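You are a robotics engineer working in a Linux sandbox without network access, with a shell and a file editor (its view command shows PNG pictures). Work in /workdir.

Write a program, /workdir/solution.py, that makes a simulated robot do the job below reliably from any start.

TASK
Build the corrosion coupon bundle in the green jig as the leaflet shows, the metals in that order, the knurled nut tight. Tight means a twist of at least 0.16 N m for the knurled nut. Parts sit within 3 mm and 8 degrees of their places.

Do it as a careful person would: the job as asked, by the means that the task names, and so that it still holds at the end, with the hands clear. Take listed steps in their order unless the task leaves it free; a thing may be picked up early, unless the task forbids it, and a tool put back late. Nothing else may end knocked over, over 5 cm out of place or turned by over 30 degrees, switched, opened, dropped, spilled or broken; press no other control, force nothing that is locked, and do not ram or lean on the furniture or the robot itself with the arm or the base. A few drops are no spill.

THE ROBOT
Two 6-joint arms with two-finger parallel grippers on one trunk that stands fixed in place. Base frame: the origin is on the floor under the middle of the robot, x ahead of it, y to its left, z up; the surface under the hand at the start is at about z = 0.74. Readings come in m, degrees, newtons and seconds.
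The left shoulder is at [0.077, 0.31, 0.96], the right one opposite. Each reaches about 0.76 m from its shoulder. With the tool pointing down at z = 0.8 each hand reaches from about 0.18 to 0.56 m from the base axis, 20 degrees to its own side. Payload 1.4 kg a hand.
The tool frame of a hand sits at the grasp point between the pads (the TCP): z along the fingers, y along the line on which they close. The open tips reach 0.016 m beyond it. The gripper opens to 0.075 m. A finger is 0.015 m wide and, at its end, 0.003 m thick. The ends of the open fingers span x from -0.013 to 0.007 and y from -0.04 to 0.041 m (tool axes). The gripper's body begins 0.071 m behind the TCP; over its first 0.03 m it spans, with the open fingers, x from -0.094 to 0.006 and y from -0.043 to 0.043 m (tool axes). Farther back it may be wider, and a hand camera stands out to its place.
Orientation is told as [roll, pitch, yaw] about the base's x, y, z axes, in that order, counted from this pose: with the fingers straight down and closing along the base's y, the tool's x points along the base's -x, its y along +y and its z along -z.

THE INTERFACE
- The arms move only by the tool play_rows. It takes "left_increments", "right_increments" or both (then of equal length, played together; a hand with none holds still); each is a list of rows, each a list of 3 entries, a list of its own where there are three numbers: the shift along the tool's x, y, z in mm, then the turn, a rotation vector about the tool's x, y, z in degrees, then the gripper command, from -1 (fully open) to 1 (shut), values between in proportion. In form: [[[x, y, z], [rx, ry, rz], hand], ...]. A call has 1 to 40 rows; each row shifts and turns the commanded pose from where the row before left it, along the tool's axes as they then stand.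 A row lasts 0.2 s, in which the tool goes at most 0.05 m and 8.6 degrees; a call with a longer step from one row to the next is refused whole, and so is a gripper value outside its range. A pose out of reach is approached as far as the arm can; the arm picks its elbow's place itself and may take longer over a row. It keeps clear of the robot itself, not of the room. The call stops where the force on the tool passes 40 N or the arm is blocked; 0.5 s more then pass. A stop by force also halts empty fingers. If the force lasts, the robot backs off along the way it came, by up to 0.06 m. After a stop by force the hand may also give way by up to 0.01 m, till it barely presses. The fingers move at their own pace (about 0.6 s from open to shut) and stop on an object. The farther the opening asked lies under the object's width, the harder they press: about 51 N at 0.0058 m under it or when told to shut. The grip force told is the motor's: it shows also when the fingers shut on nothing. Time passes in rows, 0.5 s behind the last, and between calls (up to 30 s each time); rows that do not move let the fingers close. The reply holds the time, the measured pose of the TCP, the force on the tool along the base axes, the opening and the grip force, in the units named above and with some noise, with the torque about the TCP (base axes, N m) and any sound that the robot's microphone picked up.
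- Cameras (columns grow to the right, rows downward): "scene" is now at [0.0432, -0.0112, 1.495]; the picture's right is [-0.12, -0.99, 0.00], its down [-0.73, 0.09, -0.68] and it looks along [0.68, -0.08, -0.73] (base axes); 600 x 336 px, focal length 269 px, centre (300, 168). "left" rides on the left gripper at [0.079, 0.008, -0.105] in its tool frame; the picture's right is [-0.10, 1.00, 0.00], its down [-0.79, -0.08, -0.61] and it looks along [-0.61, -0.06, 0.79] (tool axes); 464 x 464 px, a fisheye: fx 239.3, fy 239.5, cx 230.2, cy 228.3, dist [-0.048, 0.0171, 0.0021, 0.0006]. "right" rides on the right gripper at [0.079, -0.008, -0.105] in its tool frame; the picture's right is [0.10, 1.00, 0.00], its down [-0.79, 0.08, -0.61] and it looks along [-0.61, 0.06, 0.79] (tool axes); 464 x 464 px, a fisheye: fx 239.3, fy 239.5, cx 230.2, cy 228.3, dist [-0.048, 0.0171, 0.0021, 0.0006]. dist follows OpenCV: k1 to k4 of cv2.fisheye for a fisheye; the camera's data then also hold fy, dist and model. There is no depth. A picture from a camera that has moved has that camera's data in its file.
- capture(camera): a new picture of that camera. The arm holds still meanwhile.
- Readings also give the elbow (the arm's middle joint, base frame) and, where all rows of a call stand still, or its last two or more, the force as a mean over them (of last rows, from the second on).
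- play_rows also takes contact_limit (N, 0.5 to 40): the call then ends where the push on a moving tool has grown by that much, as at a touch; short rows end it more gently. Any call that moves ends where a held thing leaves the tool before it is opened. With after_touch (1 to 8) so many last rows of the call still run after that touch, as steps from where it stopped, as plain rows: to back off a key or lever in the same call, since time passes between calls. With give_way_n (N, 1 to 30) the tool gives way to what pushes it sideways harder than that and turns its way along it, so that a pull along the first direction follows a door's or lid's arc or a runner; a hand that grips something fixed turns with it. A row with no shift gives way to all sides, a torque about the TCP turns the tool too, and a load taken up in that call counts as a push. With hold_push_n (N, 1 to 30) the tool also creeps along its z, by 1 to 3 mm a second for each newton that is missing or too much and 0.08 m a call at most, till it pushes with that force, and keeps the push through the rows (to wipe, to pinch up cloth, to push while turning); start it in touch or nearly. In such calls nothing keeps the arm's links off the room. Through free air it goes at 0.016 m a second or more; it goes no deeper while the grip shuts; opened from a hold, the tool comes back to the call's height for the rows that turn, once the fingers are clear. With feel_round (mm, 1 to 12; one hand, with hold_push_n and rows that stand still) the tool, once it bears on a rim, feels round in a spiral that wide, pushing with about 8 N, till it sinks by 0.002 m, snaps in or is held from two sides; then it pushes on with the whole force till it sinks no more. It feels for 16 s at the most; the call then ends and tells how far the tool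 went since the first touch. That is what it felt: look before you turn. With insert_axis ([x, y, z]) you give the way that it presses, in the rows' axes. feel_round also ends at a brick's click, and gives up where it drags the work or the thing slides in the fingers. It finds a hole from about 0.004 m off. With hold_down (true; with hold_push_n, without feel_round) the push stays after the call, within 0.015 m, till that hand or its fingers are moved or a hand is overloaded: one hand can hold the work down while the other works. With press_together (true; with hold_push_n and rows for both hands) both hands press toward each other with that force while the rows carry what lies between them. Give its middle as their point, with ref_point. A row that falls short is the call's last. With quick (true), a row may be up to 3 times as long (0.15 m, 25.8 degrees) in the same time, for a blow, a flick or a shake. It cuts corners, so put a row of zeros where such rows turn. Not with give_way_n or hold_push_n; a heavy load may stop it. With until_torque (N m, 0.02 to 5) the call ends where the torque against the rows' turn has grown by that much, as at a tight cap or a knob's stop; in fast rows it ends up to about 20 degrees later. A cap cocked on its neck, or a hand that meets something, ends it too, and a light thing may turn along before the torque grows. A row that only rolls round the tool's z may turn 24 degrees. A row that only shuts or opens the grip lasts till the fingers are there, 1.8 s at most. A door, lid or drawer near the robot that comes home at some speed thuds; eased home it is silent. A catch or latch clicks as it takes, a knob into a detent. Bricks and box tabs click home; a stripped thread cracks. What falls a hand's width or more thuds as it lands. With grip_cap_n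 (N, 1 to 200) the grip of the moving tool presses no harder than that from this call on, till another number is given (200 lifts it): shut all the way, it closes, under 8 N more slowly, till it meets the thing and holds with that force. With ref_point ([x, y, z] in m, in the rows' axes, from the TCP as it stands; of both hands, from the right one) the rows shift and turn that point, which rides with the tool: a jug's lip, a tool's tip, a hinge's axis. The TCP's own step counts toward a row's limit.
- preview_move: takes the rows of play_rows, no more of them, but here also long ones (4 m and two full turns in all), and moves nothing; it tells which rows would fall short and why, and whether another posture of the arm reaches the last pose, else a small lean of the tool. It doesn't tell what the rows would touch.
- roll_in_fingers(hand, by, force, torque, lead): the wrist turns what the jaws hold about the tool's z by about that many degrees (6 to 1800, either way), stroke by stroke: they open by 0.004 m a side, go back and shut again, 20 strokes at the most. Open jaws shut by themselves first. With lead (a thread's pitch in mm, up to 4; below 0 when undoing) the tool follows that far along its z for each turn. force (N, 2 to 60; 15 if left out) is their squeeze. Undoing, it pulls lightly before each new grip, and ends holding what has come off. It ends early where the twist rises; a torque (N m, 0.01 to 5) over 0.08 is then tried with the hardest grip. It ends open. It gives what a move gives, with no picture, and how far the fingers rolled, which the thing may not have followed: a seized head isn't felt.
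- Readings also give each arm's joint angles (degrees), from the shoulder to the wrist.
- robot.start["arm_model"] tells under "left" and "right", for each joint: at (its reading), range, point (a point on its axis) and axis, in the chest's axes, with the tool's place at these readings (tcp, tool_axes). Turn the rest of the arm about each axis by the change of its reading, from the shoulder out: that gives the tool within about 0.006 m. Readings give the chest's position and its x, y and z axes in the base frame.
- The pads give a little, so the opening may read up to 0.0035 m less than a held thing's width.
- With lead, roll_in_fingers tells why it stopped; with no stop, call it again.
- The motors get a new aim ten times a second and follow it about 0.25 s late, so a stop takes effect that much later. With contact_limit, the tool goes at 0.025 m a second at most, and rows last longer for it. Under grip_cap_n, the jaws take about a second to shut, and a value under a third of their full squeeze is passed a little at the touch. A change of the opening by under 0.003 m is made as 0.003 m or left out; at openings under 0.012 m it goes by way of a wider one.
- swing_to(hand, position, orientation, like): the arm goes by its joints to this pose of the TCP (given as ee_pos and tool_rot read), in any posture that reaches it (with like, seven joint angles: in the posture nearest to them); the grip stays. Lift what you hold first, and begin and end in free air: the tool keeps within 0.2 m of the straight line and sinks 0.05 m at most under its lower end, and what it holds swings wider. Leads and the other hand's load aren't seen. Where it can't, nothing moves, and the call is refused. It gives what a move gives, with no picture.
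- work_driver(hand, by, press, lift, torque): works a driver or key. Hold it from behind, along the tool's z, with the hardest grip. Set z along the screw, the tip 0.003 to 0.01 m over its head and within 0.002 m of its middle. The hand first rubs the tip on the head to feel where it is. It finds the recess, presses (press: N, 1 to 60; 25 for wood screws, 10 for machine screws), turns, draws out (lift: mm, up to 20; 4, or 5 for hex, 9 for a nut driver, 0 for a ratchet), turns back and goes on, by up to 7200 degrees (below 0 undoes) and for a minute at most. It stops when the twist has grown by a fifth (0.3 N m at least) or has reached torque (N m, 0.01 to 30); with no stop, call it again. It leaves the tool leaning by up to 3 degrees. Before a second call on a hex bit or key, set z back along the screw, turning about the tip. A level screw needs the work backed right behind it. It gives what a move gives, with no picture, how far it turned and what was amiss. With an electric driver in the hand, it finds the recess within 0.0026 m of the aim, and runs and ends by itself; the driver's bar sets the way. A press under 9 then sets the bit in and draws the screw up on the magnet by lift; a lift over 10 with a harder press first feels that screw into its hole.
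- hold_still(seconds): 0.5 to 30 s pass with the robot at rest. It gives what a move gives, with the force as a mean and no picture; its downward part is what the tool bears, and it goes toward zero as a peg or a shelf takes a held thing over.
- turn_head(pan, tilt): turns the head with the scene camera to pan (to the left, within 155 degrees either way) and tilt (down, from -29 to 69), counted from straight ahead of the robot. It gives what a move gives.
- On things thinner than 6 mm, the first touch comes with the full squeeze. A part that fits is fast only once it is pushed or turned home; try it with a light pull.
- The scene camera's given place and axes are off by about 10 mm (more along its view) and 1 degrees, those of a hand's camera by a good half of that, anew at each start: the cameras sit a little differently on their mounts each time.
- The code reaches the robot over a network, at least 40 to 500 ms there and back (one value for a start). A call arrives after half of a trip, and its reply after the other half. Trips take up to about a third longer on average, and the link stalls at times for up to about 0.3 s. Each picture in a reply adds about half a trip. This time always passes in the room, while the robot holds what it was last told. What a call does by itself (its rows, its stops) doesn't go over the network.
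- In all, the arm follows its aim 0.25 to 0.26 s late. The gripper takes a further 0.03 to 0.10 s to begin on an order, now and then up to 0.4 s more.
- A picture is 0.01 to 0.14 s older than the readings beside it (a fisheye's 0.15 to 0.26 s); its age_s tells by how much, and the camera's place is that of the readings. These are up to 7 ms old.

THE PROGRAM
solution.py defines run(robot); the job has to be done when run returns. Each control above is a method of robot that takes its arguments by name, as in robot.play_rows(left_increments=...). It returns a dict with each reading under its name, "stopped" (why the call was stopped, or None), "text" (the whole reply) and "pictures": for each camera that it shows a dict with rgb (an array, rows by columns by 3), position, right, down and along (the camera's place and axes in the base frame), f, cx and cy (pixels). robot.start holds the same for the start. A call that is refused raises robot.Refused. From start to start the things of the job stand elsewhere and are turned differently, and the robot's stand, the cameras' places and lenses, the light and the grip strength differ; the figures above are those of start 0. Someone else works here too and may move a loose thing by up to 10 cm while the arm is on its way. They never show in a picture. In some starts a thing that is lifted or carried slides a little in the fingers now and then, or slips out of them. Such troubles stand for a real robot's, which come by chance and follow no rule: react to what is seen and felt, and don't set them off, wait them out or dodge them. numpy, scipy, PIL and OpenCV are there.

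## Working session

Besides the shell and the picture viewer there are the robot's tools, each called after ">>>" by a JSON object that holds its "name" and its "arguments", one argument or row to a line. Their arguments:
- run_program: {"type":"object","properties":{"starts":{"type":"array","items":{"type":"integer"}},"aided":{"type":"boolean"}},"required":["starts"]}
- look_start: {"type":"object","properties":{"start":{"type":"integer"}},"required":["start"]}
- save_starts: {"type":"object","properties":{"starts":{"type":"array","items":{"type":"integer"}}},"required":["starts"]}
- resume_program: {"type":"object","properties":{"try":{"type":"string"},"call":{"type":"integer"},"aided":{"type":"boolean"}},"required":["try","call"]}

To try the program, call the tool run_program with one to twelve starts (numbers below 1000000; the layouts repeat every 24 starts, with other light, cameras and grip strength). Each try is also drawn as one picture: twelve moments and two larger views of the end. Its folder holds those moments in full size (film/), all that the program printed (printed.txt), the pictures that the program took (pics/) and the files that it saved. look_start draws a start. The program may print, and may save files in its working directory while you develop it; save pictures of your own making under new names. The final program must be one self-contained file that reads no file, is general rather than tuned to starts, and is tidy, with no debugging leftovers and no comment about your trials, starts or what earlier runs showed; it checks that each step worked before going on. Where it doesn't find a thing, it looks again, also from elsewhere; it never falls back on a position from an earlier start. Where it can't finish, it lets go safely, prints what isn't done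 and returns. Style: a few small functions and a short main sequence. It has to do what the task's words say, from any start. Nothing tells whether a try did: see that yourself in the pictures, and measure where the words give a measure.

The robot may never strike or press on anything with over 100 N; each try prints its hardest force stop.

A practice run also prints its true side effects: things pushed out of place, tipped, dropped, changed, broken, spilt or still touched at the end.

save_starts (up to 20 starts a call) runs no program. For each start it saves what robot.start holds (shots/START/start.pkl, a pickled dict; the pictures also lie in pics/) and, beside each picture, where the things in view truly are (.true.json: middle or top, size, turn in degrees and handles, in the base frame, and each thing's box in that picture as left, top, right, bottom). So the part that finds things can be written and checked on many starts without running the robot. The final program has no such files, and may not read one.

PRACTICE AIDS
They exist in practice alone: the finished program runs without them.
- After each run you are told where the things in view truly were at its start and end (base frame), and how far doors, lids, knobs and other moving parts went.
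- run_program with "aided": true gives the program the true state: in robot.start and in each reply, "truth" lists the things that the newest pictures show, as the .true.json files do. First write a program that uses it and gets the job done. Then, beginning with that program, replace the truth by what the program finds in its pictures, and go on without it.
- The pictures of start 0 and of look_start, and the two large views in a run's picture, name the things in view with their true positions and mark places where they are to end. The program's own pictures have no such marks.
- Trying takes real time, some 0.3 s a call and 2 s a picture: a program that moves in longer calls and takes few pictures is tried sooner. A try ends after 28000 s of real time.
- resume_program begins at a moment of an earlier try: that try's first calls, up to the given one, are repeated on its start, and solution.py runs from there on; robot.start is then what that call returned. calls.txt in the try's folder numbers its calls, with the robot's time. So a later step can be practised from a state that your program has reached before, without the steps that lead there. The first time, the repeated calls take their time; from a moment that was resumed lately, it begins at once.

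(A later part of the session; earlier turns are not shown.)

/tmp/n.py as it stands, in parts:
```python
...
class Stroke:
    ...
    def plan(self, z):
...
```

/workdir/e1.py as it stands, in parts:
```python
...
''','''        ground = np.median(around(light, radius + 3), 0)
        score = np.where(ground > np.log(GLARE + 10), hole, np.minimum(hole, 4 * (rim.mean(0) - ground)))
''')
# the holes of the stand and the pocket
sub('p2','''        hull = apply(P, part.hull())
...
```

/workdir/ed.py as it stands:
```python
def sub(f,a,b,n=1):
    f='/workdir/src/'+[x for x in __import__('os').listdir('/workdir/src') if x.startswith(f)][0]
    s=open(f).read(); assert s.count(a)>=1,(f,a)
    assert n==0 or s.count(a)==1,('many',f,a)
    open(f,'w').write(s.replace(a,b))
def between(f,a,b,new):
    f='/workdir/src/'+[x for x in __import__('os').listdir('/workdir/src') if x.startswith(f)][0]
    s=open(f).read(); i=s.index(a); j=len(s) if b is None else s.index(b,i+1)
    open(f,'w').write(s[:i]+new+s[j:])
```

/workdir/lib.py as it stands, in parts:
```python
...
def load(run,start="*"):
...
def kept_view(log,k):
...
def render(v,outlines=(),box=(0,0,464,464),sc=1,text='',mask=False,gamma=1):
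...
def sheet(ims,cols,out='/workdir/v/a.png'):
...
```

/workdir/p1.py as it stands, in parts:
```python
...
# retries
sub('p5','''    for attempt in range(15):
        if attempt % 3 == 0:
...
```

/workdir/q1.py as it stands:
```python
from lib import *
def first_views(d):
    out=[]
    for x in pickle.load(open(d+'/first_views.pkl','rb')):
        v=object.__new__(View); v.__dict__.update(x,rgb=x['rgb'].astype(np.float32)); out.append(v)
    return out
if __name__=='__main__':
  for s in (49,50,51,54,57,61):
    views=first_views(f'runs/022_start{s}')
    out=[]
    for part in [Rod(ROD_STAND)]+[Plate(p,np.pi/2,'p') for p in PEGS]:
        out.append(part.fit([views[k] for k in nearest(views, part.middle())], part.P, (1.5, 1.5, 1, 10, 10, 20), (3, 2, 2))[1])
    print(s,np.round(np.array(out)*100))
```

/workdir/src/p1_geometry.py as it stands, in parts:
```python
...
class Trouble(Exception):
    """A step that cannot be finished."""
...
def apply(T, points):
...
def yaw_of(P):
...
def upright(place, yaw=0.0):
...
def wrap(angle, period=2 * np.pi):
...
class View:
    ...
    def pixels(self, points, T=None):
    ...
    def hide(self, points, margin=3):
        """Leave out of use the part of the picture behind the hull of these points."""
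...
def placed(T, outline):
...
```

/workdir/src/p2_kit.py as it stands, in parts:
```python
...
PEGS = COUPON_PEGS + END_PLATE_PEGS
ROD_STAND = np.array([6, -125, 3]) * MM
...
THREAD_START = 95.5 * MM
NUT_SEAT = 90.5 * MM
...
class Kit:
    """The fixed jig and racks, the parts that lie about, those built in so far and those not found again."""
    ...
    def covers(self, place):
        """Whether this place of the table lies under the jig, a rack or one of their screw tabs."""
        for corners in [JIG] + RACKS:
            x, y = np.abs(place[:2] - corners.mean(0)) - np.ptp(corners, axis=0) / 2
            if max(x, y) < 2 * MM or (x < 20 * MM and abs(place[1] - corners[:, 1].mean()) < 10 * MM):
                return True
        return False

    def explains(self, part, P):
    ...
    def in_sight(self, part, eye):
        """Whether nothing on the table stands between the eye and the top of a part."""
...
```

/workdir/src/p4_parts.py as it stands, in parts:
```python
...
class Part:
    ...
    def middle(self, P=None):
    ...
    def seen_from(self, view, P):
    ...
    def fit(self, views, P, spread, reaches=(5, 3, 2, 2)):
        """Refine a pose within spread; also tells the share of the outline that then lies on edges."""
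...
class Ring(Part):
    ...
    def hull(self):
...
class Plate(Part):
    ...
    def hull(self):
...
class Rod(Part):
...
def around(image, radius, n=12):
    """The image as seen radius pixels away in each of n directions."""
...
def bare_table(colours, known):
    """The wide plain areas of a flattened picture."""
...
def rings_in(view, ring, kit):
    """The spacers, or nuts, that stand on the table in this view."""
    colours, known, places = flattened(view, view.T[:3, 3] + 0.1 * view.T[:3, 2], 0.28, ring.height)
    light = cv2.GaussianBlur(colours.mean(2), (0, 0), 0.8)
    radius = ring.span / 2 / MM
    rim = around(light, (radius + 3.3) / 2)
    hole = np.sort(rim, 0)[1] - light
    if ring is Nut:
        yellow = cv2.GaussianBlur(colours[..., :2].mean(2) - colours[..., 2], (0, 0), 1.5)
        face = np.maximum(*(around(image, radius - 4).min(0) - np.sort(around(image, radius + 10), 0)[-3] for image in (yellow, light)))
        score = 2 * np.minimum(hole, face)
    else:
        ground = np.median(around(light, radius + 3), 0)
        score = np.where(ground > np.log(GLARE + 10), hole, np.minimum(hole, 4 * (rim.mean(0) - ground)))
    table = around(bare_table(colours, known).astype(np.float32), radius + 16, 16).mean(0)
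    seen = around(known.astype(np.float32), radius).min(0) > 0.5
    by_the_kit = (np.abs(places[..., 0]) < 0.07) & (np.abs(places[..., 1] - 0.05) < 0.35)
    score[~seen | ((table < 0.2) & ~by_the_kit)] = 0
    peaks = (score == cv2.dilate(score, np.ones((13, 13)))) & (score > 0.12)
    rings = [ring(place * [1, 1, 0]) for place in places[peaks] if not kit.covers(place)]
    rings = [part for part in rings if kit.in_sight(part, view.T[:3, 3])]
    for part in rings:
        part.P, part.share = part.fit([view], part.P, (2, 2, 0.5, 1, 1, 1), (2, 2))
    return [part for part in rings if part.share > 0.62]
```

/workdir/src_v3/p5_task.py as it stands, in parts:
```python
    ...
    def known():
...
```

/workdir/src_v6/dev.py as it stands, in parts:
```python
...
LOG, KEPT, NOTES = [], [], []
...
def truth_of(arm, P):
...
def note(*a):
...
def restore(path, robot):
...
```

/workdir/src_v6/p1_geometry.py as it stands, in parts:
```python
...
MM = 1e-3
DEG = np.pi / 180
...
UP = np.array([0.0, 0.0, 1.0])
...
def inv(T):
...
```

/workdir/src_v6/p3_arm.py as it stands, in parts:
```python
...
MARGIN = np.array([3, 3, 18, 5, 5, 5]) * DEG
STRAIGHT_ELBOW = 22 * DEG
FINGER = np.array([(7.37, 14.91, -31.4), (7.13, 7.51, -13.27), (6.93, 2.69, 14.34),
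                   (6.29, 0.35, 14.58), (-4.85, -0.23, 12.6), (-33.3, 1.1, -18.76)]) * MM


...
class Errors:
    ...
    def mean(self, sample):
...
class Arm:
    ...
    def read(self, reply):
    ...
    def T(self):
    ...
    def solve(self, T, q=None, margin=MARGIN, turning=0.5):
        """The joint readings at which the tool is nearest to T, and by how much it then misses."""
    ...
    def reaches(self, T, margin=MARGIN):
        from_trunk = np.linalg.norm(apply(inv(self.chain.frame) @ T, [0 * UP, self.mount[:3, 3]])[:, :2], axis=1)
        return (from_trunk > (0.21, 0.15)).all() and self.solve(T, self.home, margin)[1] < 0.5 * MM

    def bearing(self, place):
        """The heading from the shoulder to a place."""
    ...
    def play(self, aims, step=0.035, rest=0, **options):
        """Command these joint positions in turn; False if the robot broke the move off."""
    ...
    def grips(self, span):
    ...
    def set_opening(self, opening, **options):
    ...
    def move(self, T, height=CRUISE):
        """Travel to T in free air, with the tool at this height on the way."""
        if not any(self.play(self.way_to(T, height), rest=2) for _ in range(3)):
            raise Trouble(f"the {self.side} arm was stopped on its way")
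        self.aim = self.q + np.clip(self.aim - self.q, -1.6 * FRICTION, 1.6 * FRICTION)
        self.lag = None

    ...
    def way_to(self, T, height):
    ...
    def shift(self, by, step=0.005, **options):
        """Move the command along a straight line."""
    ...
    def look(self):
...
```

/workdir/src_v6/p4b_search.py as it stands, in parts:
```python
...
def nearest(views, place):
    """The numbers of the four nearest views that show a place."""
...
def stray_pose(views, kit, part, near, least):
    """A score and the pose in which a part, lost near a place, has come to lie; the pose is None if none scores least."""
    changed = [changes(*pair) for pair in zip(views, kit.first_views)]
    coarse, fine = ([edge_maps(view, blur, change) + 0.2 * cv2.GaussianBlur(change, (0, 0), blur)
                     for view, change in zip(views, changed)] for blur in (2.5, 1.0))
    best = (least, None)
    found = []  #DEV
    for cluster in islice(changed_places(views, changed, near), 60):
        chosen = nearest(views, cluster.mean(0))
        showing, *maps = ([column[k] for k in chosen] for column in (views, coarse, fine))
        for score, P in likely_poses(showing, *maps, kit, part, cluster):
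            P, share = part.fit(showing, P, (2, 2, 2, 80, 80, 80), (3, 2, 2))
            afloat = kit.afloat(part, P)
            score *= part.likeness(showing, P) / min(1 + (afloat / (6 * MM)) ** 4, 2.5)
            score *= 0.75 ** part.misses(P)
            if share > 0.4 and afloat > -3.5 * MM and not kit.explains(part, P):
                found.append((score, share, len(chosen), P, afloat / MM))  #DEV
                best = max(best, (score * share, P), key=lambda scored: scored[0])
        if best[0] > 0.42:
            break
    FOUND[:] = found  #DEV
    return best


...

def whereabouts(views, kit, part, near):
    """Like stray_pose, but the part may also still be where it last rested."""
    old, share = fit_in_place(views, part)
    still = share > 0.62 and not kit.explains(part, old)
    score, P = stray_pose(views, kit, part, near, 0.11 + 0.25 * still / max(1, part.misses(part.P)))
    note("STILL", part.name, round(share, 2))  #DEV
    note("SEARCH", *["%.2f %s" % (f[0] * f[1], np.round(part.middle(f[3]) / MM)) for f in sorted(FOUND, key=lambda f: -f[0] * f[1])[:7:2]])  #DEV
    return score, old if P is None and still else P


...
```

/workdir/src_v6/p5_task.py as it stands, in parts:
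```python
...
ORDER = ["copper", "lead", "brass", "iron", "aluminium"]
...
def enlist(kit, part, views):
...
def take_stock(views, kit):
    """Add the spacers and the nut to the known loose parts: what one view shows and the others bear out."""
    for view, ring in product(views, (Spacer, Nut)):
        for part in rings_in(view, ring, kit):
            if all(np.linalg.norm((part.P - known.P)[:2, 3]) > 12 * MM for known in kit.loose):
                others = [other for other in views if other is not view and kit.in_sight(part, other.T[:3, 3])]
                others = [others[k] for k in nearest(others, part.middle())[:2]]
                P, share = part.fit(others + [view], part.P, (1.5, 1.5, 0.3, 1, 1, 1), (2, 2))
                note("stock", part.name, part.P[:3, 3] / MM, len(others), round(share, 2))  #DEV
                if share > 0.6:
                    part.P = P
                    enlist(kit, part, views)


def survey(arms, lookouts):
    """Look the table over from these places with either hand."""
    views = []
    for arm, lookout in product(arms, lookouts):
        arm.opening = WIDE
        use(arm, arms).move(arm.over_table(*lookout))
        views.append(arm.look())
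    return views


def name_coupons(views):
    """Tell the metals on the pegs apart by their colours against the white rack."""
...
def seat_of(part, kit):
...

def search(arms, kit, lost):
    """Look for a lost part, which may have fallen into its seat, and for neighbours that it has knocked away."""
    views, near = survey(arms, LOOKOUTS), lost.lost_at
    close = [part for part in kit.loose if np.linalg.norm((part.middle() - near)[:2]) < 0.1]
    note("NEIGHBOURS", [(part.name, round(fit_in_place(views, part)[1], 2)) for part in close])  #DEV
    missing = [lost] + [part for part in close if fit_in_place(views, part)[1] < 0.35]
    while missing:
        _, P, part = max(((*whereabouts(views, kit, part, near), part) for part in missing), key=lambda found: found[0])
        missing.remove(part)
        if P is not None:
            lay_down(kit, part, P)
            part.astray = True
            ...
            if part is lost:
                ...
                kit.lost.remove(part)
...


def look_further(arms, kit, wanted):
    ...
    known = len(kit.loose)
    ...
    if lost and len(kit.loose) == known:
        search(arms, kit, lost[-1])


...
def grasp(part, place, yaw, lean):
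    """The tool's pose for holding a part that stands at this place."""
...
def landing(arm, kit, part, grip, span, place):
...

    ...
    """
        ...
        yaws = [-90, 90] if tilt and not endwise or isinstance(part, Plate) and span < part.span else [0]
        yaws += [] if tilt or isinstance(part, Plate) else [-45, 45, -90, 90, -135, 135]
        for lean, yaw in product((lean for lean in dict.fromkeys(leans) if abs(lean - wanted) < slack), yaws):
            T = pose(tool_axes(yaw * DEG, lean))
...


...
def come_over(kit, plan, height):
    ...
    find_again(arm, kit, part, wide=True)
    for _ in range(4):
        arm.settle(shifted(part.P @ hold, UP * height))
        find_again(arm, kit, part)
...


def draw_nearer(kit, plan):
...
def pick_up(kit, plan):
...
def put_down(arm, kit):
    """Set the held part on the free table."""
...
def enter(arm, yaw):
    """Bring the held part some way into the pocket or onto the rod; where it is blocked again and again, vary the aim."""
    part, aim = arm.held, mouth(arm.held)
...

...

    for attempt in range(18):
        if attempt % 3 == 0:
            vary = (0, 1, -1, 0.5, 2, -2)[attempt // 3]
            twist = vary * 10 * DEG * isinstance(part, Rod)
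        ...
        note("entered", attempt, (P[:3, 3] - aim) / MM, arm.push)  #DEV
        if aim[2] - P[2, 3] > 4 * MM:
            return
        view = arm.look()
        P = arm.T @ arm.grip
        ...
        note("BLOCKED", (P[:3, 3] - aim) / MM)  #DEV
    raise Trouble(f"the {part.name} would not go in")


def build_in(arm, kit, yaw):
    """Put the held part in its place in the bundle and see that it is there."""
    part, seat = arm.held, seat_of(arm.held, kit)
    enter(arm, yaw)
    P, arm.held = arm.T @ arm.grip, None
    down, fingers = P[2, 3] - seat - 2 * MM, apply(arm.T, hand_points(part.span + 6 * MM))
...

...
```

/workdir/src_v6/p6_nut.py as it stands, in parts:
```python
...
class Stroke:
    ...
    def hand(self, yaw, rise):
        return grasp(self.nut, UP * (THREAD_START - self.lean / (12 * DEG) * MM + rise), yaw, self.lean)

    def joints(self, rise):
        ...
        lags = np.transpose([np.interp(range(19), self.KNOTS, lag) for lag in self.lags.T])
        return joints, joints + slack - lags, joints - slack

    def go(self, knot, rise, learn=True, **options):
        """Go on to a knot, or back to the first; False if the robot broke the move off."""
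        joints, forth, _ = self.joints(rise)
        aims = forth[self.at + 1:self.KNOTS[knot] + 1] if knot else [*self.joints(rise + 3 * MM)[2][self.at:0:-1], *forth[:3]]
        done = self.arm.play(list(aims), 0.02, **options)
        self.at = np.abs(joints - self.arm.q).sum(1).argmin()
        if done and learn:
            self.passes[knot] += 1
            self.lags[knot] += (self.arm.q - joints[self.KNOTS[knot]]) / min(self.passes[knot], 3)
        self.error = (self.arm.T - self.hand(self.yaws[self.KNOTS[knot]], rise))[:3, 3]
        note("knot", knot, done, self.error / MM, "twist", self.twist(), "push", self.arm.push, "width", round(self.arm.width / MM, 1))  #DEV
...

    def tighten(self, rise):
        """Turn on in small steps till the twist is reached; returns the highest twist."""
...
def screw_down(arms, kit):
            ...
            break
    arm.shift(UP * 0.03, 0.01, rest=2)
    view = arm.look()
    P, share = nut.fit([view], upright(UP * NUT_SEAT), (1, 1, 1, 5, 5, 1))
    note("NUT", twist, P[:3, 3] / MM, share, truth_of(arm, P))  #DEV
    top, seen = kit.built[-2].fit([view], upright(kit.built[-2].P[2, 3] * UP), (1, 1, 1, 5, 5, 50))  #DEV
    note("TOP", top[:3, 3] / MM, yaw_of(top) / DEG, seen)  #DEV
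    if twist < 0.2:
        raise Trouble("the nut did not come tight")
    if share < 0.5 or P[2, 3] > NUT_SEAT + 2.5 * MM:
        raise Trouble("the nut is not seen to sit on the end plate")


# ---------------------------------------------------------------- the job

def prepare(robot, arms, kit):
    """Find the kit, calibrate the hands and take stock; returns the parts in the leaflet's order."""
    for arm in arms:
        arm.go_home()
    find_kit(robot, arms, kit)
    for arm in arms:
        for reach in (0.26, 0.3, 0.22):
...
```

```bash
cd /workdir && cat > e2.py <<'E'
from ed import *
sub('p4b','''def whereabouts(views, kit, part, near):
''','''def whereabouts(views, kit, part, near, least):
''')
sub('p4b','0.11 + 0.25 * still','least + 0.25 * still')
sub('p5','def search(arms, kit, lost):','def search(arms, kit, lost, least=0.11):')
sub('p5','''        _, P, part = max(((*whereabouts(views, kit, part, near), part) for part in missing), key=lambda found: found[0])
''','''        _, P, part = max(((*whereabouts(views, kit, part, near, least if part is lost else 0.11), part) for part in missing),
                         key=lambda found: found[0])
''')
sub('p5','''        search(arms, kit, lost[-1])
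''','''        search(arms, kit, lost[-1], 0.06)
''')
# the trunk
sub('p3','''        from_trunk = np.linalg.norm(apply(inv(self.chain.frame) @ T, [0 * UP, self.mount[:3, 3]])[:, :2], axis=1)
        return (from_trunk > (0.21, 0.15)).all() and self.solve(T, self.home, margin)[1] < 0.5 * MM
''','''        from_trunk = np.linalg.norm(apply(inv(self.chain.frame) @ T, HAND_EXTREMES)[:, :2], axis=1).min()
        return from_trunk > TRUNK_ROOM and self.solve(T, self.home, margin)[1] < 0.5 * MM
''')
sub('p3','''STRAIGHT_ELBOW = 22 * DEG
''','''STRAIGHT_ELBOW = 22 * DEG
TRUNK_ROOM = 0.185
HAND_EXTREMES = np.array([(0, 0, 15), (107, 0, -122), (88, 0, -137), (-97, 0, -90), (0, 0, -200)]) * MM
''')
sub('p3','''        """Travel to T in free air, with the tool at this height on the way."""
        if not any(self.play(self.way_to(T, height), rest=2) for _ in range(3)):
''','''        """Travel to T in free air, with the tool at this height on the way, or higher if it is stopped there."""
        if not any(self.play(self.way_to(T, height + more), rest=2) for more in (0, 0.06)):
''')
sub('p5','''        yaws += [] if tilt or isinstance(part, Plate) else [-45, 45, -90, 90, -135, 135]
''','''        if not tilt and not isinstance(part, Plate):
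            yaws = arm.bearing(place) / DEG + np.array([0, -30, 30, -60, 60, -90, 90, -135, 135])
''')
E
python e2.py && cat d4.py && sed -n 1,30p inject.py && cat cont.py mkres.py build.py
```

```text
# plans for all rings of all layouts, in the order in which the job would take them
from lib import *
import sys,time,copy
best=pickle.load(open('firstcp.pkl','rb'))
def one(k):
    arms,kit,steps,w=restore(best[k][0],None); out=[]; t=time.time()
    for wanted in steps:
        for n in range(5):
            plan=best_plan(arms,kit,wanted)
            if plan is None: out.append('NONE %s %s'%(wanted.name,[np.round(p.P[:2,3]/MM) for p in kit.loose if wanted in (p,type(p))])); break
            part=plan.part; lean=np.degrees(np.arccos(-plan.T[2,2]))
            if plan.pull is not None:
                out.append('DRAW %s %s %s l%.0f c%.0f %.0f'%(part.name[:3],np.round(part.P[:2,3]/MM),plan.arm.side[0],lean,plan.cost,np.linalg.norm(plan.pull)/MM)); part.P=shifted(part.P,plan.pull)
            elif plan.yaw is None:
                if isinstance(part,Ring): out.append('ferry %s %s %s l%.0f c%.0f'%(part.name[:3],np.round(part.P[:2,3]/MM),plan.arm.side[0],lean,plan.cost))
                part.P=upright(free_middle(arms[0],kit),np.pi if isinstance(part,Plate) else 0)
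            else:
                kit.loose.remove(part); part.P=upright(UP*seat_of(part,kit),0); kit.built.append(part); break
    return '%d %.0fs '%(k,time.time()-t)+' | '.join(out)
if __name__=='__main__':
    from multiprocessing import Pool
    with Pool(2) as p:
        for r in p.imap(one,[int(a) for a in sys.argv[1:]] or sorted(best)): print(r,flush=True)
DEV_NUT = False
_play, _fit_part = Arm.play, fit_part
INJ = dict(rnd=None, armed=False)


def play_with_drop(self, aims, step=0.035, rest=0, **options):
    if INJ["armed"] and self.held and step == 0.035 and len(aims) > 3:
        INJ["armed"] = False
        full = self.rows(aims, step)
        k = int(INJ["rnd"].integers(2, max(3, len(full) - 3)))
        full = full[:k + 2]
        self.read(self.robot.play_rows(**{self.side + "_increments": [r if i < k else [r[0], r[1], -1.0] for i, (_, r) in enumerate(full)]}))
        self.aim = self.q.copy() if self.reply["stopped"] else full[-1][0]
        note("INJECT", self.held.name, self.T[:3, 3] / MM)
        raise Mislaid("dropped")
    return _play(self, aims, step, rest, **options)


def fit_part(arms, kit, wanted):
    if INJ["rnd"] is None:
        INJ["rnd"] = np.random.default_rng(int(abs(arms[0].robot.start["left_ee_pos"][0]) * 1e4) + INJ_SEED)
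    INJ["armed"] = INJ["rnd"].random() < (0.8 if wanted is Nut or isinstance(wanted, Rod) else 0.35)
    try:
        _fit_part(arms, kit, wanted)
    except (Trouble, arms[0].robot.Refused) as t:
        note("FAILED", wanted.name, repr(t))
        if isinstance(wanted, Rod): raise Trouble("no rod")
        for a in arms:
            a.held = None
            a.set_opening(WIDE)

def run(robot):
    arms, kit, steps, wanted = resumed(robot)
    fit_part(arms, kit, wanted)
    clear_hands(arms, kit)
    print("\n".join(n[:150] for n in NOTES if n.split()[1] in ("DRAW", "FERRY", "PLAN", "hover", "bears", "drawn", "now", "gripped", "SEATED", "GONE", "BROKEN")))
import sys,base64,glob,subprocess,pickle
# mkres.py extra.py  RUN_START:CALL ... ; embeds checkpoints, chosen by the robot's time
cps={}
for a in sys.argv[2:]:
    run,call=a.split(':'); r,s=run.split('_')
    d=f'runs/{int(r):03d}_start{s}'
    log=pickle.load(open(d+'/log.pkl','rb'))[0]
    t=[l[2]['t'] for l in log[:int(call)+1] if 't' in l[2]][-1]
    cps[t]=base64.b64encode(open(f'{d}/cp_{call}.pkl','rb').read()).decode()
open('/tmp/cps.py','w').write('\nCPS=%r\n'%cps+'''
def resumed(robot):
    import base64
    r = robot.hold_still(seconds=0.5)
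    t = min(CPS, key=lambda t: abs(t - r["t"]))
    open("cp_in.pkl", "wb").write(base64.b64decode(CPS[t]))
    state = restore("cp_in.pkl", robot)
    for arm in state[0]: arm.read(r)
    return state
''')
subprocess.run(['python','build.py','dev','/tmp/cps.py',sys.argv[1]])
import sys,glob,re
# build.py final | build.py dev [extra.py]
parts=''.join(open(f).read() for f in sorted(glob.glob('/workdir/src/p*.py')))
if sys.argv[1]=='final':
    parts=''.join(l for l in parts.splitlines(True) if '#DEV' not in l)
else:
    parts+=open('/workdir/src/dev.py').read()+''.join(open(f).read() for f in sys.argv[2:])+'\nrun = recorded(run)\n'
open('/workdir/solution.py','w').write(parts)
compile(parts,'solution.py','exec'); print(len(parts.splitlines()),'lines')
```

```bash
cd /workdir && grep -l -E "BROKEN OFF (:|ontact|0\.|\.0|22)" runs/*/notes.txt; cat > e3.py <<'E'
from ed import *
sub('p6','''        return grasp(self.nut, UP * (THREAD_START - self.lean / (12 * DEG) * MM + rise), yaw, self.lean)
''','''        return grasp(self.nut, UP * (THREAD_START + (1 - self.lean / (12 * DEG)) * MM + rise), yaw, self.lean)
''')
sub('p6','joints + slack - lags, joints - slack\n','joints - lags + slack, joints - lags - slack\n')
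sub('p6','''        """Go on to a knot, or back to the first; False if the robot broke the move off."""
        joints, forth, _ = self.joints(rise)
        aims = forth[self.at + 1:self.KNOTS[knot] + 1] if knot else [*self.joints(rise + 3 * MM)[2][self.at:0:-1], *forth[:3]]
        done = self.arm.play(list(aims), 0.02, **options)
''','''        """Go on to a knot, or back to the first on a higher way; False if the robot broke the move off."""
        joints, forth, _ = self.joints(rise)
        aims = list(forth[self.at + 1 if knot else 0:self.KNOTS[knot] + 1])
        if knot == 0:
            back = self.joints(rise + 8 * MM)[2]
            aims = [back[self.at], *back[self.at:0:-1], *aims]
        done = self.arm.play(aims, 0.02, **options)
''')
sub('p6','''            self.lags[knot] += (self.arm.q - joints[self.KNOTS[knot]]) / min(self.passes[knot], 3)
''','''            self.lags[knot] += np.clip(self.arm.q - joints[self.KNOTS[knot]], -2 * DEG, 2 * DEG) / min(self.passes[knot], 3)
''')
between('p6','''        for _ in range(4):
            if self.go(0, 0)''','''    def tighten''','''        for attempt in range(12):
            if self.go(0, 0) and np.abs(self.error).max() < (2 + attempt / 4) * MM:
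                self.arm.set_opening(0)
                if self.arm.grips(self.nut.span):
                    return min(self.error[2], 0) - 1.5 * MM
                self.arm.set_opening(self.nut.span + 0.024)
            if attempt % 3 == 2:
                self.arm.shift(UP * 0.02, rest=2)
                self.arm.look()
        raise Trouble("the fingers do not find the nut on the rod")

''')
between('p6','''    arm.shift(UP * 0.03, 0.01, rest=2)
    view = arm.look()''','''

# ---------------------------------------------------------------- the job''','''    arm.shift(UP * 0.03, 0.01, rest=2)
    note("TWIST", twist)  #DEV
    if twist < 0.2:
        raise Trouble("the nut did not come tight")
    inspect(arm.look(), *kit.built[-2:])


def inspect(view, plate, nut):
    """See that the nut sits on the upper end plate and that this is still square."""
    P, share = nut.fit([view], upright(UP * NUT_SEAT), (1, 1, 1, 5, 5, 1))
    note("NUT", P[:3, 3] / MM, share, truth_of(None, P))  #DEV
    if share < 0.5 or P[2, 3] > NUT_SEAT + 2.5 * MM:
        raise Trouble("the nut is not seen to sit on the end plate")
    view.hide(apply(P, nut.hull()), 1)
    fits = [plate.fit([view], upright(plate.P[:3, 3], yaw * DEG), (1, 1, 1, 5, 5, 60)) for yaw in range(0, 180, 12)]
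    P, share = max(fits, key=lambda fit: fit[1])
    note("TOP", P[:3, 3] / MM, wrap(yaw_of(P), np.pi) / DEG, np.array([fit[1] for fit in fits]) * 100)  #DEV
    if abs(wrap(yaw_of(P), np.pi)) > 8 * DEG:
        raise Trouble("the upper end plate has turned")
''')
E
python e3.py && cat > t5.py <<'E'
from lib import *
for s in (100,101,107,109,112,98,103,117):
    log,kept=load(30,s)
    cp=max(int(f.split('_')[-1][:-4]) for f in glob.glob(f'runs/030_start{s}/cp_*.pkl'))
    arms,kit,steps,w=restore(f'runs/030_start{s}/cp_{cp}.pkl',None)
    LOG[:]=log
    try: inspect(kept_view(log,kept[-1]),*kit.built[-2:])
    except Trouble as t: print(t)
    print(s,[n for n in NOTES if 'TOP' in n][-1])
E
OMP_NUM_THREADS=1 python t5.py
```

```text
runs/022_start61/notes.txt
runs/030_start96/notes.txt
the upper end plate has turned
100 [584] TOP [ 0.2  1.1 86.3] 34.957640554727206 [37.8 34.8 68.  68.4 57.8 31.5 35.2 33.3 45.5 24.6 30.4 20.  23.  32.5 34.2]
101 [734] TOP [ 0.5  0.1 85.1] 2.4862987522408786 [73.  58.5 39.2 29.3 47.1 36.2 38.5 44.6 39.4 28.8 35.5 32.7 48.  33.3 32.7]
107 [562] TOP [-0.5 -1.4 87.2] 0.47710397953308725 [73.1 43.4 33.3 27.9 37.3 35.3 42.7 40.8 33.3 17.1 23.1 27.4 27.7 43.1 41.1]
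109 [784] TOP [ 0.1 -0.7 87. ] -1.6329189086755533 [72.4 38.6 29.8 38.5 39.7 32.9 31.3 41.2 43.3 27.9 30.8 30.8 27.5 47.1 36.8]
112 [598] TOP [ 1.  -0.3 85.7] 1.9791906095279184 [91.1 91.1 20.8 23.6 23.7 22.9 31.9 39.  45.7 27.3 25.3 28.9 23.  28.  91.1]
98 [574] TOP [ 1.   0.1 85.8] 1.6168062501046145 [98.7 98.7 26.7 30.8 24.1 26.1 34.  39.6 31.5 25.  27.5 29.9 30.  26.9 98.7]
103 [576] TOP [ 0.6  1.4 85.7] 1.2383295694178673 [88.1 52.2 32.9 27.6 32.9 22.7 20.3 33.3 19.7 26.4 32.1 29.4 25.  34.1 34. ]
117 [536] TOP [ 1.6  0.1 85.5] 0.11360362769286371 [85.7 87.  30.3 25.7 23.8 32.7 31.5 31.8 41.9 27.8 17.5 27.6 25.  22.5 85.9]
```

```bash
cd /workdir && cat > t6.py <<'E'
from q1 import *
import sys,copy
def stock(views):
    kit=Kit(); kit.loose=[Rod(ROD_STAND)]+[Plate(p,np.pi/2,'x') for p in PEGS]
    take_stock(views,kit); return [p for p in kit.loose if isinstance(p,Ring)]
def burn(v,g):
    w=copy.copy(v); w.rgb=np.clip(v.rgb*g,0,254).astype(np.float32); return w
def one(d):
    vs=first_views(d); base=stock(vs); out=[d[5:],'%d+%d'%(sum(isinstance(p,Spacer) for p in base),sum(isinstance(p,Nut) for p in base))]
    names={n:tuple(p.P[:3,3]) for n,p in name_coupons(vs).items()}
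    for half in (0,1):
        g=275/np.mean([np.median(v.rgb[v.free>0].mean(1)) for v in vs[7*half:7*half+7]])
        ws=[burn(v,g) if k//7==half else v for k,v in enumerate(vs)]
        got=stock(ws)
        near=lambda p,L: any(np.linalg.norm((p.P-q.P)[:3,3])<0.005 and type(p)==type(q) for q in L)
        NOTES.clear(); ok=names=={n:tuple(p.P[:3,3]) for n,p in name_coupons(ws).items()}
        out.append('| %s miss %s extra %s names %s %s'%('LR'[half],[(p.name[0],*np.round(p.P[:2,3]/MM).astype(int).tolist()) for p in base if not near(p,got)],[(p.name[0],*np.round(p.P[:2,3]/MM).astype(int).tolist()) for p in got if not near(p,base)],ok,NOTES[0][NOTES[0].rindex('['):] if half==0 or not ok else ''))
    return ' '.join(out)
from multiprocessing import Pool
cv2.setNumThreads(1)
with Pool(2) as p:
    for r in p.imap(one,sorted(glob.glob('runs/030*')+glob.glob('runs/025*'))): print(r,flush=True)
E
OMP_NUM_THREADS=1 timeout 570 python t6.py
```

```text
025_start73 6+1 | L miss [] extra [] names True [ -43.  -113.   -26.6    4.9  -14. ] | R miss [] extra [] names True 
025_start75 6+1 | L miss [] extra [('s', 177, 44)] names True [-37.9 -77.8  -6.3  18.6 -13. ] | R miss [('k', -205, -240)] extra [] names True 
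025_start78 6+1 | L miss [] extra [] names True [ -31.8 -114.6  -22.9    6.8   -5.2] | R miss [] extra [] names True 
025_start80 6+1 | L miss [] extra [] names True [ -38.4 -119.1  -21.8    0.   -10.9] | R miss [] extra [] names True 
025_start81 6+1 | L miss [] extra [('s', 195, 284)] names True [ -38.9 -114.4  -34.1    0.    -6.5] | R miss [] extra [] names True 
025_start83 6+1 | L miss [] extra [('s', 178, 146)] names True [ -43.4 -108.6  -23.4   10.1  -13.5] | R miss [] extra [] names True 
025_start84 6+1 | L miss [] extra [] names True [ -35.9 -119.2  -32.2    0.   -14.2] | R miss [] extra [] names True 
025_start85 6+1 | L miss [] extra [('s', -63, 252)] names True [ -36.6 -118.   -32.1    0.   -10. ] | R miss [] extra [] names True 
025_start86 6+1 | L miss [] extra [] names True [ -33.4 -114.   -33.8    0.   -10.8] | R miss [] extra [] names True 
025_start87 6+1 | L miss [] extra [('s', 300, 558)] names True [ -35.5 -109.5  -26.5    1.    -6.4] | R miss [] extra [] names True 
025_start89 6+1 | L miss [] extra [] names True [ -34.8 -112.5  -22.8    7.8  -10. ] | R miss [] extra [] names True 
025_start92 6+1 | L miss [] extra [] names True [ -38.3 -102.2  -24.7    6.8  -12.8] | R miss [] extra [] names True 
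030_start100 6+1 | L miss [] extra [] names True [-32.7 -90.4  -3.8   5.4 -11.6] | R miss [] extra [] names True 
030_start101 6+1 | L miss [] extra [] names True [ -32.3 -121.   -36.1    0.   -12.7] | R miss [] extra [('s', 239, 37)] names True 
030_start102 6+1 | L miss [] extra [('s', 220, 282)] names True [ -32.2 -118.8  -28.6    0.   -11.9] | R miss [] extra [] names True 
030_start103 6+1 | L miss [] extra [('s', 148, 344), ('s', 217, 462)] names True [ -43.1 -123.5  -26.2    5.1  -13.8] | R miss [] extra [] names True 
030_start107 6+1 | L miss [] extra [] names True [ -42.9 -102.2  -24.9   13.8  -14. ] | R miss [] extra [] names True 
030_start109 6+1 | L miss [] extra [] names True [ -41.6 -118.8  -30.8    0.   -12.5] | R miss [] extra [] names True 
030_start112 6+1 | L miss [] extra [] names True [-36.9 -62.1 -22.4   2.3 -13.5] | R miss [] extra [] names True 
030_start114 6+1 | L miss [] extra [] names True [ -28.6 -109.5  -32.8    2.3  -10.5] | R miss [] extra [] names True 
030_start117 6+1 | L miss [] extra [] names True [ -41.1 -100.3  -14.5    0.9  -12.9] | R miss [] extra [] names True 
030_start118 6+1 | L miss [('s', 202, 12)] extra [] names True [ -40.1 -106.   -15.3    6.4  -13.5] | R miss [] extra [('s', 194, 4)] names True 
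030_start96 6+1 | L miss [] extra [] names True [ -51.2 -120.6  -30.7    3.3  -13.4] | R miss [] extra [] names True 
030_start98 6+1 | L miss [('s', -164, 343)] extra [] names True [ -29.1 -103.6  -12.3    4.2  -13.7] | R miss [] extra [] names True 
```

```bash
cd /workdir && cat > t7.py <<'E'
from q1 import *
import copy
def burn(v,g):
    w=copy.copy(v); w.rgb=np.clip(v.rgb*g,0,254).astype(np.float32); return w
ims=[]
for d,half,pl in [('025_start75',0,(177,44)),('025_start81',0,(195,284)),('025_start83',0,(178,146)),('025_start85',0,(-63,252)),('025_start87',0,(300,558)),('030_start101',1,(239,37)),('030_start102',0,(220,282)),('030_start103',0,(148,344)),('030_start103',0,(217,462)),('030_start118',1,(194,4)),('030_start98',0,(-164,343)),('025_start75',1,(-205,-240))]:
    vs=first_views('runs/'+d)
    g=275/np.mean([np.median(v.rgb[v.free>0].mean(1)) for v in vs[7*half:7*half+7]])
    ws=[burn(v,g) if k//7==half else v for k,v in enumerate(vs)]
    p=np.array([*pl,4])*MM; s=(Nut if pl[0]==-205 else Spacer)(p*[1,1,0])
    ks=nearest(ws,p); ks=(ks+ks+ks)[:4]
    for k in ks:
        v=ws[k]; c=v.pixels(p)
        ims.append(render(v,[v.pixels(placed(s.P,s.seen_from(v,s.P))[:,0])[::4]],np.r_[c-32,c+32],2.5,"%s %d s%.2f"%(d[9:],k,s.fit([v],s.P,(1,1,.3,1,1,1),(2,2))[1]))[:159,:159])
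sheet(ims,8)
E
OMP_NUM_THREADS=1 python t7.py
```

```text
(no output)
```

View /workdir/v/a.png

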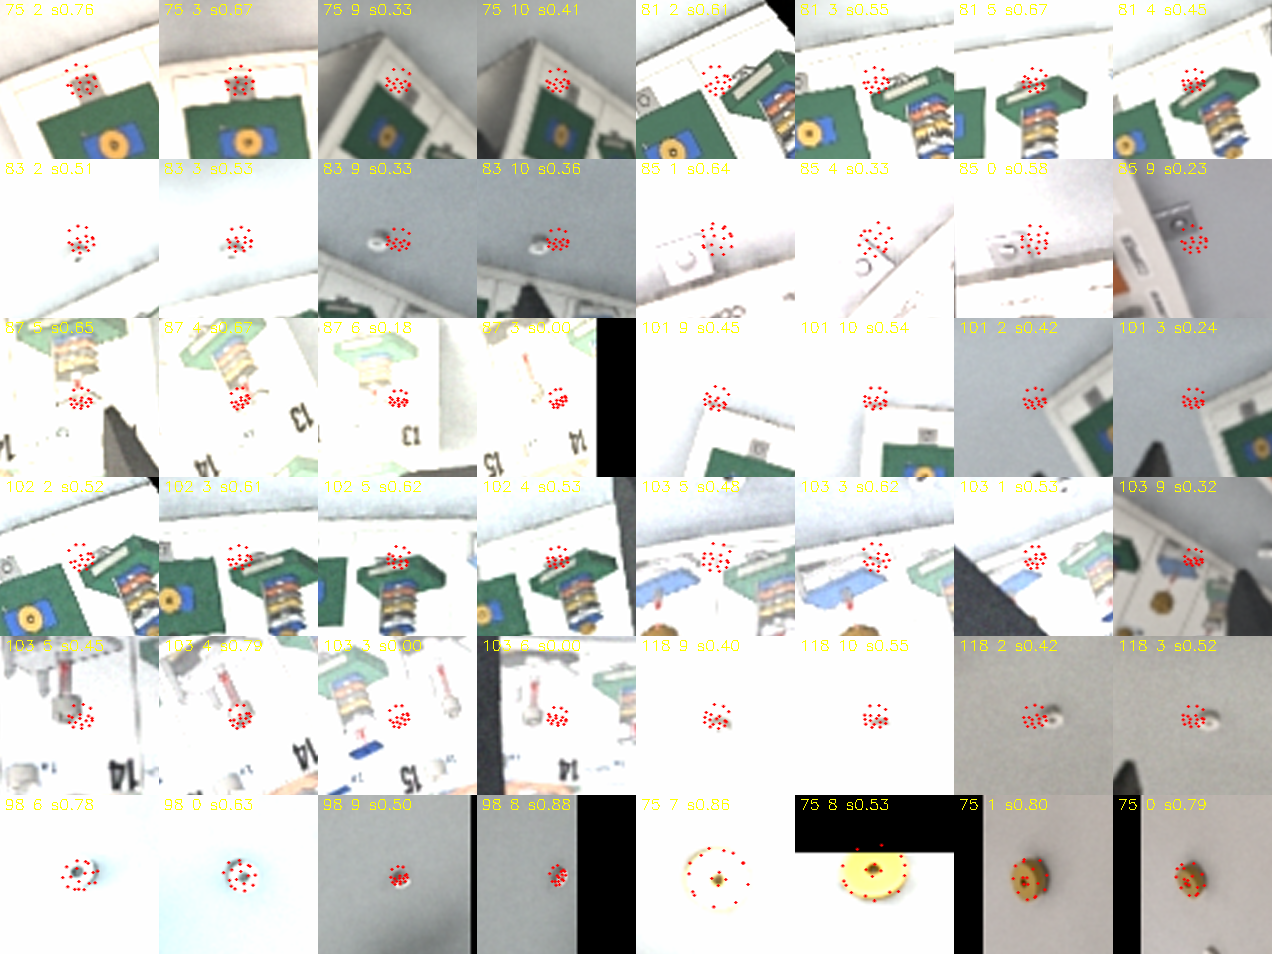

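```bash
cd /workdir && cat > e4.py <<'E'
from ed import *
sub('p4_','''    hole = np.sort(rim, 0)[1] - light
''','''    hole = np.sort(rim, 0)[1] - light
    table = around(bare_table(colours, known).astype(np.float32), radius + 16, 16).mean(0)
''')
sub('p4_','''        score = np.where(ground > np.log(GLARE + 10), hole, np.minimum(hole, 4 * (rim.mean(0) - ground)))
    table = around(bare_table(colours, known).astype(np.float32), radius + 16, 16).mean(0)
''','''        alone_in_glare = (ground > np.log(GLARE + 10)) & (table > 0.65)
        score = np.where(alone_in_glare, hole, np.minimum(hole, 4 * (rim.mean(0) - ground)))
''')
sub('p4_','''    for part in rings:
        part.P, part.share = part.fit([view], part.P, (2, 2, 0.5, 1, 1, 1), (2, 2))
''','''    for part in rings:
        part.P, part.share = part.fit([view], part.P, (2, 2, 0.5, 1, 1, 1), (2, 2))
''')
between('p5','''    for view, ring in product(views, (Spacer, Nut)):''','''

def survey''','''    found = []
    for view, ring in product(views, (Spacer, Nut)):
        for part in rings_in(view, ring, kit):
            others = [other for other in views if other is not view and kit.in_sight(part, other.T[:3, 3])]
            others = [others[k] for k in nearest(others, part.middle())[:2]]
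            part.P, part.share = part.fit(others + [view], part.P, (1.5, 1.5, 0.3, 1, 1, 1), (2, 2))
            found.append(part)
    for part in sorted(found, key=lambda part: -part.share):
        if all(np.linalg.norm((part.P - known.P)[:2, 3]) > 17 * MM for known in kit.loose):
            note("stock", part.name, part.P[:3, 3] / MM, round(part.share, 2))  #DEV
            if part.share > 0.6:
                enlist(kit, part, views)
''')
E
python e4.py && OMP_NUM_THREADS=1 timeout 575 python t6.py | cut -c1-200
```

```text
025_start73 6+1 | L miss [] extra [] names True [ -43.  -113.   -26.6    4.9  -14. ] | R miss [] extra [] names True 
025_start75 6+1 | L miss [] extra [] names True [-37.9 -77.8  -6.3  18.6 -13. ] | R miss [('k', -205, -240)] extra [] names True 
025_start78 6+1 | L miss [] extra [] names True [ -31.8 -114.6  -22.9    6.8   -5.2] | R miss [] extra [] names True 
025_start80 6+1 | L miss [] extra [] names True [ -38.4 -119.1  -21.8    0.   -10.9] | R miss [] extra [] names True 
025_start81 6+1 | L miss [] extra [('s', 195, 284)] names True [ -38.9 -114.4  -34.1    0.    -6.5] | R miss [] extra [] names True 
025_start83 6+1 | L miss [] extra [] names True [ -43.4 -108.6  -23.4   10.1  -13.5] | R miss [] extra [] names True 
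025_start84 6+1 | L miss [] extra [] names True [ -35.9 -119.2  -32.2    0.   -14.2] | R miss [] extra [] names True 
025_start85 6+1 | L miss [] extra [] names True [ -36.6 -118.   -32.1    0.   -10. ] | R miss [] extra [] names True 
025_start86 6+1 | L miss [] extra [] names True [ -33.4 -114.   -33.8    0.   -10.8] | R miss [] extra [] names True 
025_start87 6+1 | L miss [] extra [] names True [ -35.5 -109.5  -26.5    1.    -6.4] | R miss [] extra [] names True 
025_start89 6+1 | L miss [] extra [] names True [ -34.8 -112.5  -22.8    7.8  -10. ] | R miss [] extra [] names True 
025_start92 6+1 | L miss [] extra [] names True [ -38.3 -102.2  -24.7    6.8  -12.8] | R miss [] extra [] names True 
030_start100 6+1 | L miss [] extra [] names True [-32.7 -90.4  -3.8   5.4 -11.6] | R miss [] extra [] names True 
030_start101 6+1 | L miss [] extra [] names True [ -32.3 -121.   -36.1    0.   -12.7] | R miss [] extra [] names True 
030_start102 6+1 | L miss [] extra [('s', 220, 282)] names True [ -32.2 -118.8  -28.6    0.   -11.9] | R miss [] extra [] names True 
030_start103 6+1 | L miss [] extra [('s', 217, 462)] names True [ -43.1 -123.5  -26.2    5.1  -13.8] | R miss [] extra [] names True 
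030_start107 6+1 | L miss [] extra [] names True [ -42.9 -102.2  -24.9   13.8  -14. ] | R miss [] extra [] names True 
030_start109 6+1 | L miss [] extra [] names True [ -41.6 -118.8  -30.8    0.   -12.5] | R miss [] extra [] names True 
030_start112 6+1 | L miss [] extra [] names True [-36.9 -62.1 -22.4   2.3 -13.5] | R miss [] extra [] names True 
030_start114 6+1 | L miss [] extra [] names True [ -28.6 -109.5  -32.8    2.3  -10.5] | R miss [] extra [] names True 
030_start117 6+1 | L miss [] extra [] names True [ -41.1 -100.3  -14.5    0.9  -12.9] | R miss [] extra [] names True 
030_start118 6+1 | L miss [('s', 202, 12)] extra [] names True [ -40.1 -106.   -15.3    6.4  -13.5] | R miss [] extra [] names True 
030_start96 6+1 | L miss [] extra [] names True [ -51.2 -120.6  -30.7    3.3  -13.4] | R miss [] extra [] names True 
030_start98 6+1 | L miss [('s', -165, 343)] extra [] names True [ -29.1 -103.6  -12.3    4.2  -13.7] | R miss [] extra [] names True 
```

```bash
cd /workdir && cat > e5.py <<'E'
from ed import *
sub('p5','''    found = []
    for view, ring in product(views, (Spacer, Nut)):''','''    found, needed = [], {Spacer: len(ORDER) + 1 - sum(isinstance(part, Spacer) for part in kit.built), Nut: 1}
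    for view, ring in product(views, needed):''')
sub('p5','''            if part.share > 0.6:
                enlist(kit, part, views)
''','''            if part.share > 0.6 and needed[type(part)]:
                needed[type(part)] -= 1
                enlist(kit, part, views)
''')
sub('p5','''    """Add the spacers and the nut to the known loose parts: what one view shows and the others bear out."""''',
'''    """Add the spacers and the nut to the known loose parts: what one view shows and the others bear out best."""''')
E
python e5.py; cat > st.py <<'E'
# st.py run...: how many attempts the insertions took, and the events of each try
import sys,glob,re,collections
for run in sys.argv[1:]:
    H=collections.defaultdict(collections.Counter)
    for d in sorted(glob.glob(f'runs/{int(run):03d}_*')):
        ev=[];name=None;last=None
        try: L=open(d+'/notes.txt').read().splitlines()
        except Exception: continue
        for l in L:
            w=l.split()
            if len(w)<2: continue
            if w[1]=='PLAN': name=w[2] if w[2] in('spacer','tie','knurled') else 'plate'
            if w[1]=='entered': last=int(w[2])
            if w[1]=='lowered':
                H[name][last]+=1
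                if last>2: ev.append(f'{name}x{last}{w[0]}')
            if w[1] in('LOST','GONE','TROUBLE','DRAW','FERRY','FOUND'): ev.append(w[1]+':'+w[2][:4]+w[0])
            if w[1]=='BROKEN' and not any(k in l for k in('torque grew','changed by as much','left the tool')): ev.append('BROKEN'+w[0])
            if w[1]=='SEATED':
                sh=float([x for x in w[2:6] if re.match(r'^[01]\.\d',x)][0])
                if sh<(0.45 if name=='plate' else 0.6): ev.append(f'seat{sh}{name}{w[0]}')
            if w[1]=='TWIST': ev.append('twist%.2f'%float(w[2]))
            if w[1]=='TOP': ev.append('top%.0f'%float(l.split(']')[2].split()[0]))
            if 'Traceback' in l: ev.append('EXC')
        print(d[5:],'strokes',sum('knot 4' in l for l in L)-2,'k0',sum('knot 0' in l for l in L)-2,' '.join(ev))
    for k,v in H.items(): print(k,sorted(v.items()))
E
python st.py 30 25
```

```text
030_start100 strokes 19 k0 26 seat0.58spacer[314] FERRY:spac[335] top-3
030_start101 strokes 20 k0 21 FERRY:copp[108] FERRY:lead[183] GONE:lead[207] FOUND:lead[239] FERRY:bras[290] platex3[360] FERRY:iron[387] FERRY:alum[458] DRAW:spac[504] FERRY:spac[523] top2
030_start102 strokes -2 k0 -2 LOST:tie[51] FOUND:tie[83] FERRY:tie[83] GONE:tie[87] TROUBLE:no[263]
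030_start103 strokes 20 k0 24 top-0
030_start107 strokes 20 k0 24 DRAW:spac[333] FERRY:spac[354] top0
030_start109 strokes 20 k0 24 platex3[120] FERRY:copp[143] FERRY:lead[208] FERRY:bras[285] LOST:iron[368] FOUND:iron[400] FERRY:iron[400] LOST:iron[410] FOUND:iron[442] FERRY:alum[505] DRAW:knur[601] FERRY:knur[620] top-2
030_start112 strokes 24 k0 29 FERRY:knur[414] top2
030_start114 strokes 10 k0 14 FERRY:copp[103] FERRY:lead[173] FERRY:bras[242] FERRY:iron[307] FERRY:spac[355] FERRY:alum[401] DRAW:spac[457] FERRY:spac[480] TROUBLE:the[634]
030_start117 strokes 24 k0 27 top-0
030_start118 strokes -2 k0 -2 DRAW:spac[232] FERRY:spac[247] spacerx4[313] TROUBLE:no[423]
030_start96 strokes -2 k0 -2 FERRY:spac[317] BROKEN[330] seat0.58spacer[369] FERRY:spac[393] LOST:knur[479] DRAW:knur[553] FERRY:knur[572] BROKEN[581] BROKEN[582] BROKEN[583] TROUBLE:the[583] BROKEN[585] BROKEN[586] BROKEN[587]
030_start98 strokes 24 k0 25 GONE:knur[379] FOUND:knur[410] top2
tie [(0, 10), (2, 1)]
plate [(0, 62), (1, 10), (2, 1), (3, 2)]
spacer [(0, 59), (1, 4), (4, 1)]
knurled [(0, 8), (1, 1)]
025_start73 strokes 22 k0 26 FERRY:spac[339] top3
025_start75 strokes 19 k0 20 top1
025_start78 strokes -2 k0 -2 platex4[124] FERRY:copp[164] FERRY:lead[237] FERRY:bras[310] FERRY:iron[374] FERRY:alum[449] TROUBLE:no[532]
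025_start80 strokes 20 k0 21 FERRY:copp[114] FERRY:lead[186] LOST:lead[197] FOUND:lead[229] FERRY:bras[278] LOST:iron[358] FOUND:iron[390] FERRY:iron[390] FERRY:spac[440] FERRY:alum[485] FERRY:spac[529] top2
025_start81 strokes 19 k0 29 FERRY:copp[115] FERRY:bras[241] FERRY:spac[300] FERRY:spac[370] FERRY:alum[416] FERRY:spac[461] knurledx3[574] top2
025_start83 strokes -2 k0 -2 TROUBLE:no[381]
025_start84 strokes 19 k0 26 FERRY:copp[111] FERRY:lead[181] FERRY:bras[250] FERRY:iron[322] FERRY:alum[393] top1
025_start85 strokes 19 k0 22 FERRY:copp[121] FERRY:lead[190] FERRY:bras[267] FERRY:alum[397] FERRY:knur[501] top-2
025_start86 strokes 20 k0 23 FERRY:copp[120] LOST:copp[150] FOUND:copp[182] FERRY:lead[232] FERRY:bras[303] FERRY:iron[372] FERRY:spac[417] FERRY:alum[462] FERRY:spac[511] top-4
025_start87 strokes 19 k0 23 FERRY:copp[114] FERRY:lead[186] FERRY:bras[259] platex14[440] FERRY:alum[468] top2
025_start89 strokes -2 k0 -2 LOST:bras[238] TROUBLE:no[311]
025_start92 strokes 20 k0 25 FERRY:spac[342] top2
tie [(0, 11), (1, 1)]
plate [(0, 67), (1, 8), (2, 1), (4, 1), (14, 1)]
spacer [(0, 63), (1, 4)]
knurled [(0, 6), (1, 2), (3, 1)]
```

```bash
cd /workdir && cat > e6.py <<'E'
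from ed import *
sub('p5','for attempt in range(18):','for attempt in range(15):')
sub('p5','(0, 1, -1, 0.5, 2, -2)[attempt // 3]','(0, 1, -1, 2, -2)[attempt // 3]')
sub('p5','''        if aim[2] - P[2, 3] > 4 * MM:
            return
''','''        if aim[2] - P[2, 3] > 4 * MM:
            return True
''')
sub('p5','''    raise Trouble(f"the {part.name} would not go in")
''','''    return False
''')
sub('p5','''    """Bring the held part some way into the pocket or onto the rod; where it is blocked again and again, vary the aim."""''',
'''    """Bring the held part some way into the pocket or onto the rod, varying the aim where it is blocked; False if all fails."""''')
sub('p5','''def build_in(arm, kit, yaw):
    """Put the held part in its place in the bundle and see that it is there."""
    part, seat = arm.held, seat_of(arm.held, kit)
    enter(arm, yaw)
''','''def build_in(arm, kit):
    """Lower the part that has entered to its place in the bundle, let go and see that it is there."""
    part, seat = arm.held, seat_of(arm.held, kit)
''')
sub('p5','''        if plan.pull is not None:
            draw_nearer(kit, plan)
        elif plan.yaw is None:
            pick_up(kit, plan)
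            put_down(arm, kit)
        else:
            pick_up(kit, plan)
            build_in(arm, kit, plan.yaw)
''','''        if plan.pull is not None:
            return draw_nearer(kit, plan)
        pick_up(kit, plan)
        if plan.yaw is not None and enter(arm, plan.yaw):
            build_in(arm, kit)
        else:
            put_down(arm, kit)
''')
E
python e6.py && python build.py dev && OMP_NUM_THREADS=1 timeout 560 python d4.py 0 6 18 19 23 8 | cut -c1-300
```

```text
1853 lines
0 125s ferry spa [171. 209.] l l36 c30 | ferry spa [126.  -8.] r l36 c31
6 213s DRAW spa [184.  83.] l l54 c4 50 | ferry spa [140. 105.] l l39 c33
18 347s ferry spa [123.  99.] r l42 c37 | DRAW spa [201.  60.] r l54 c7 50 | DRAW spa [152.  52.] l l54 c4 50 | ferry spa [109.  78.] r l39 c35
19 215s ferry spa [136. 110.] r l39 c34
```

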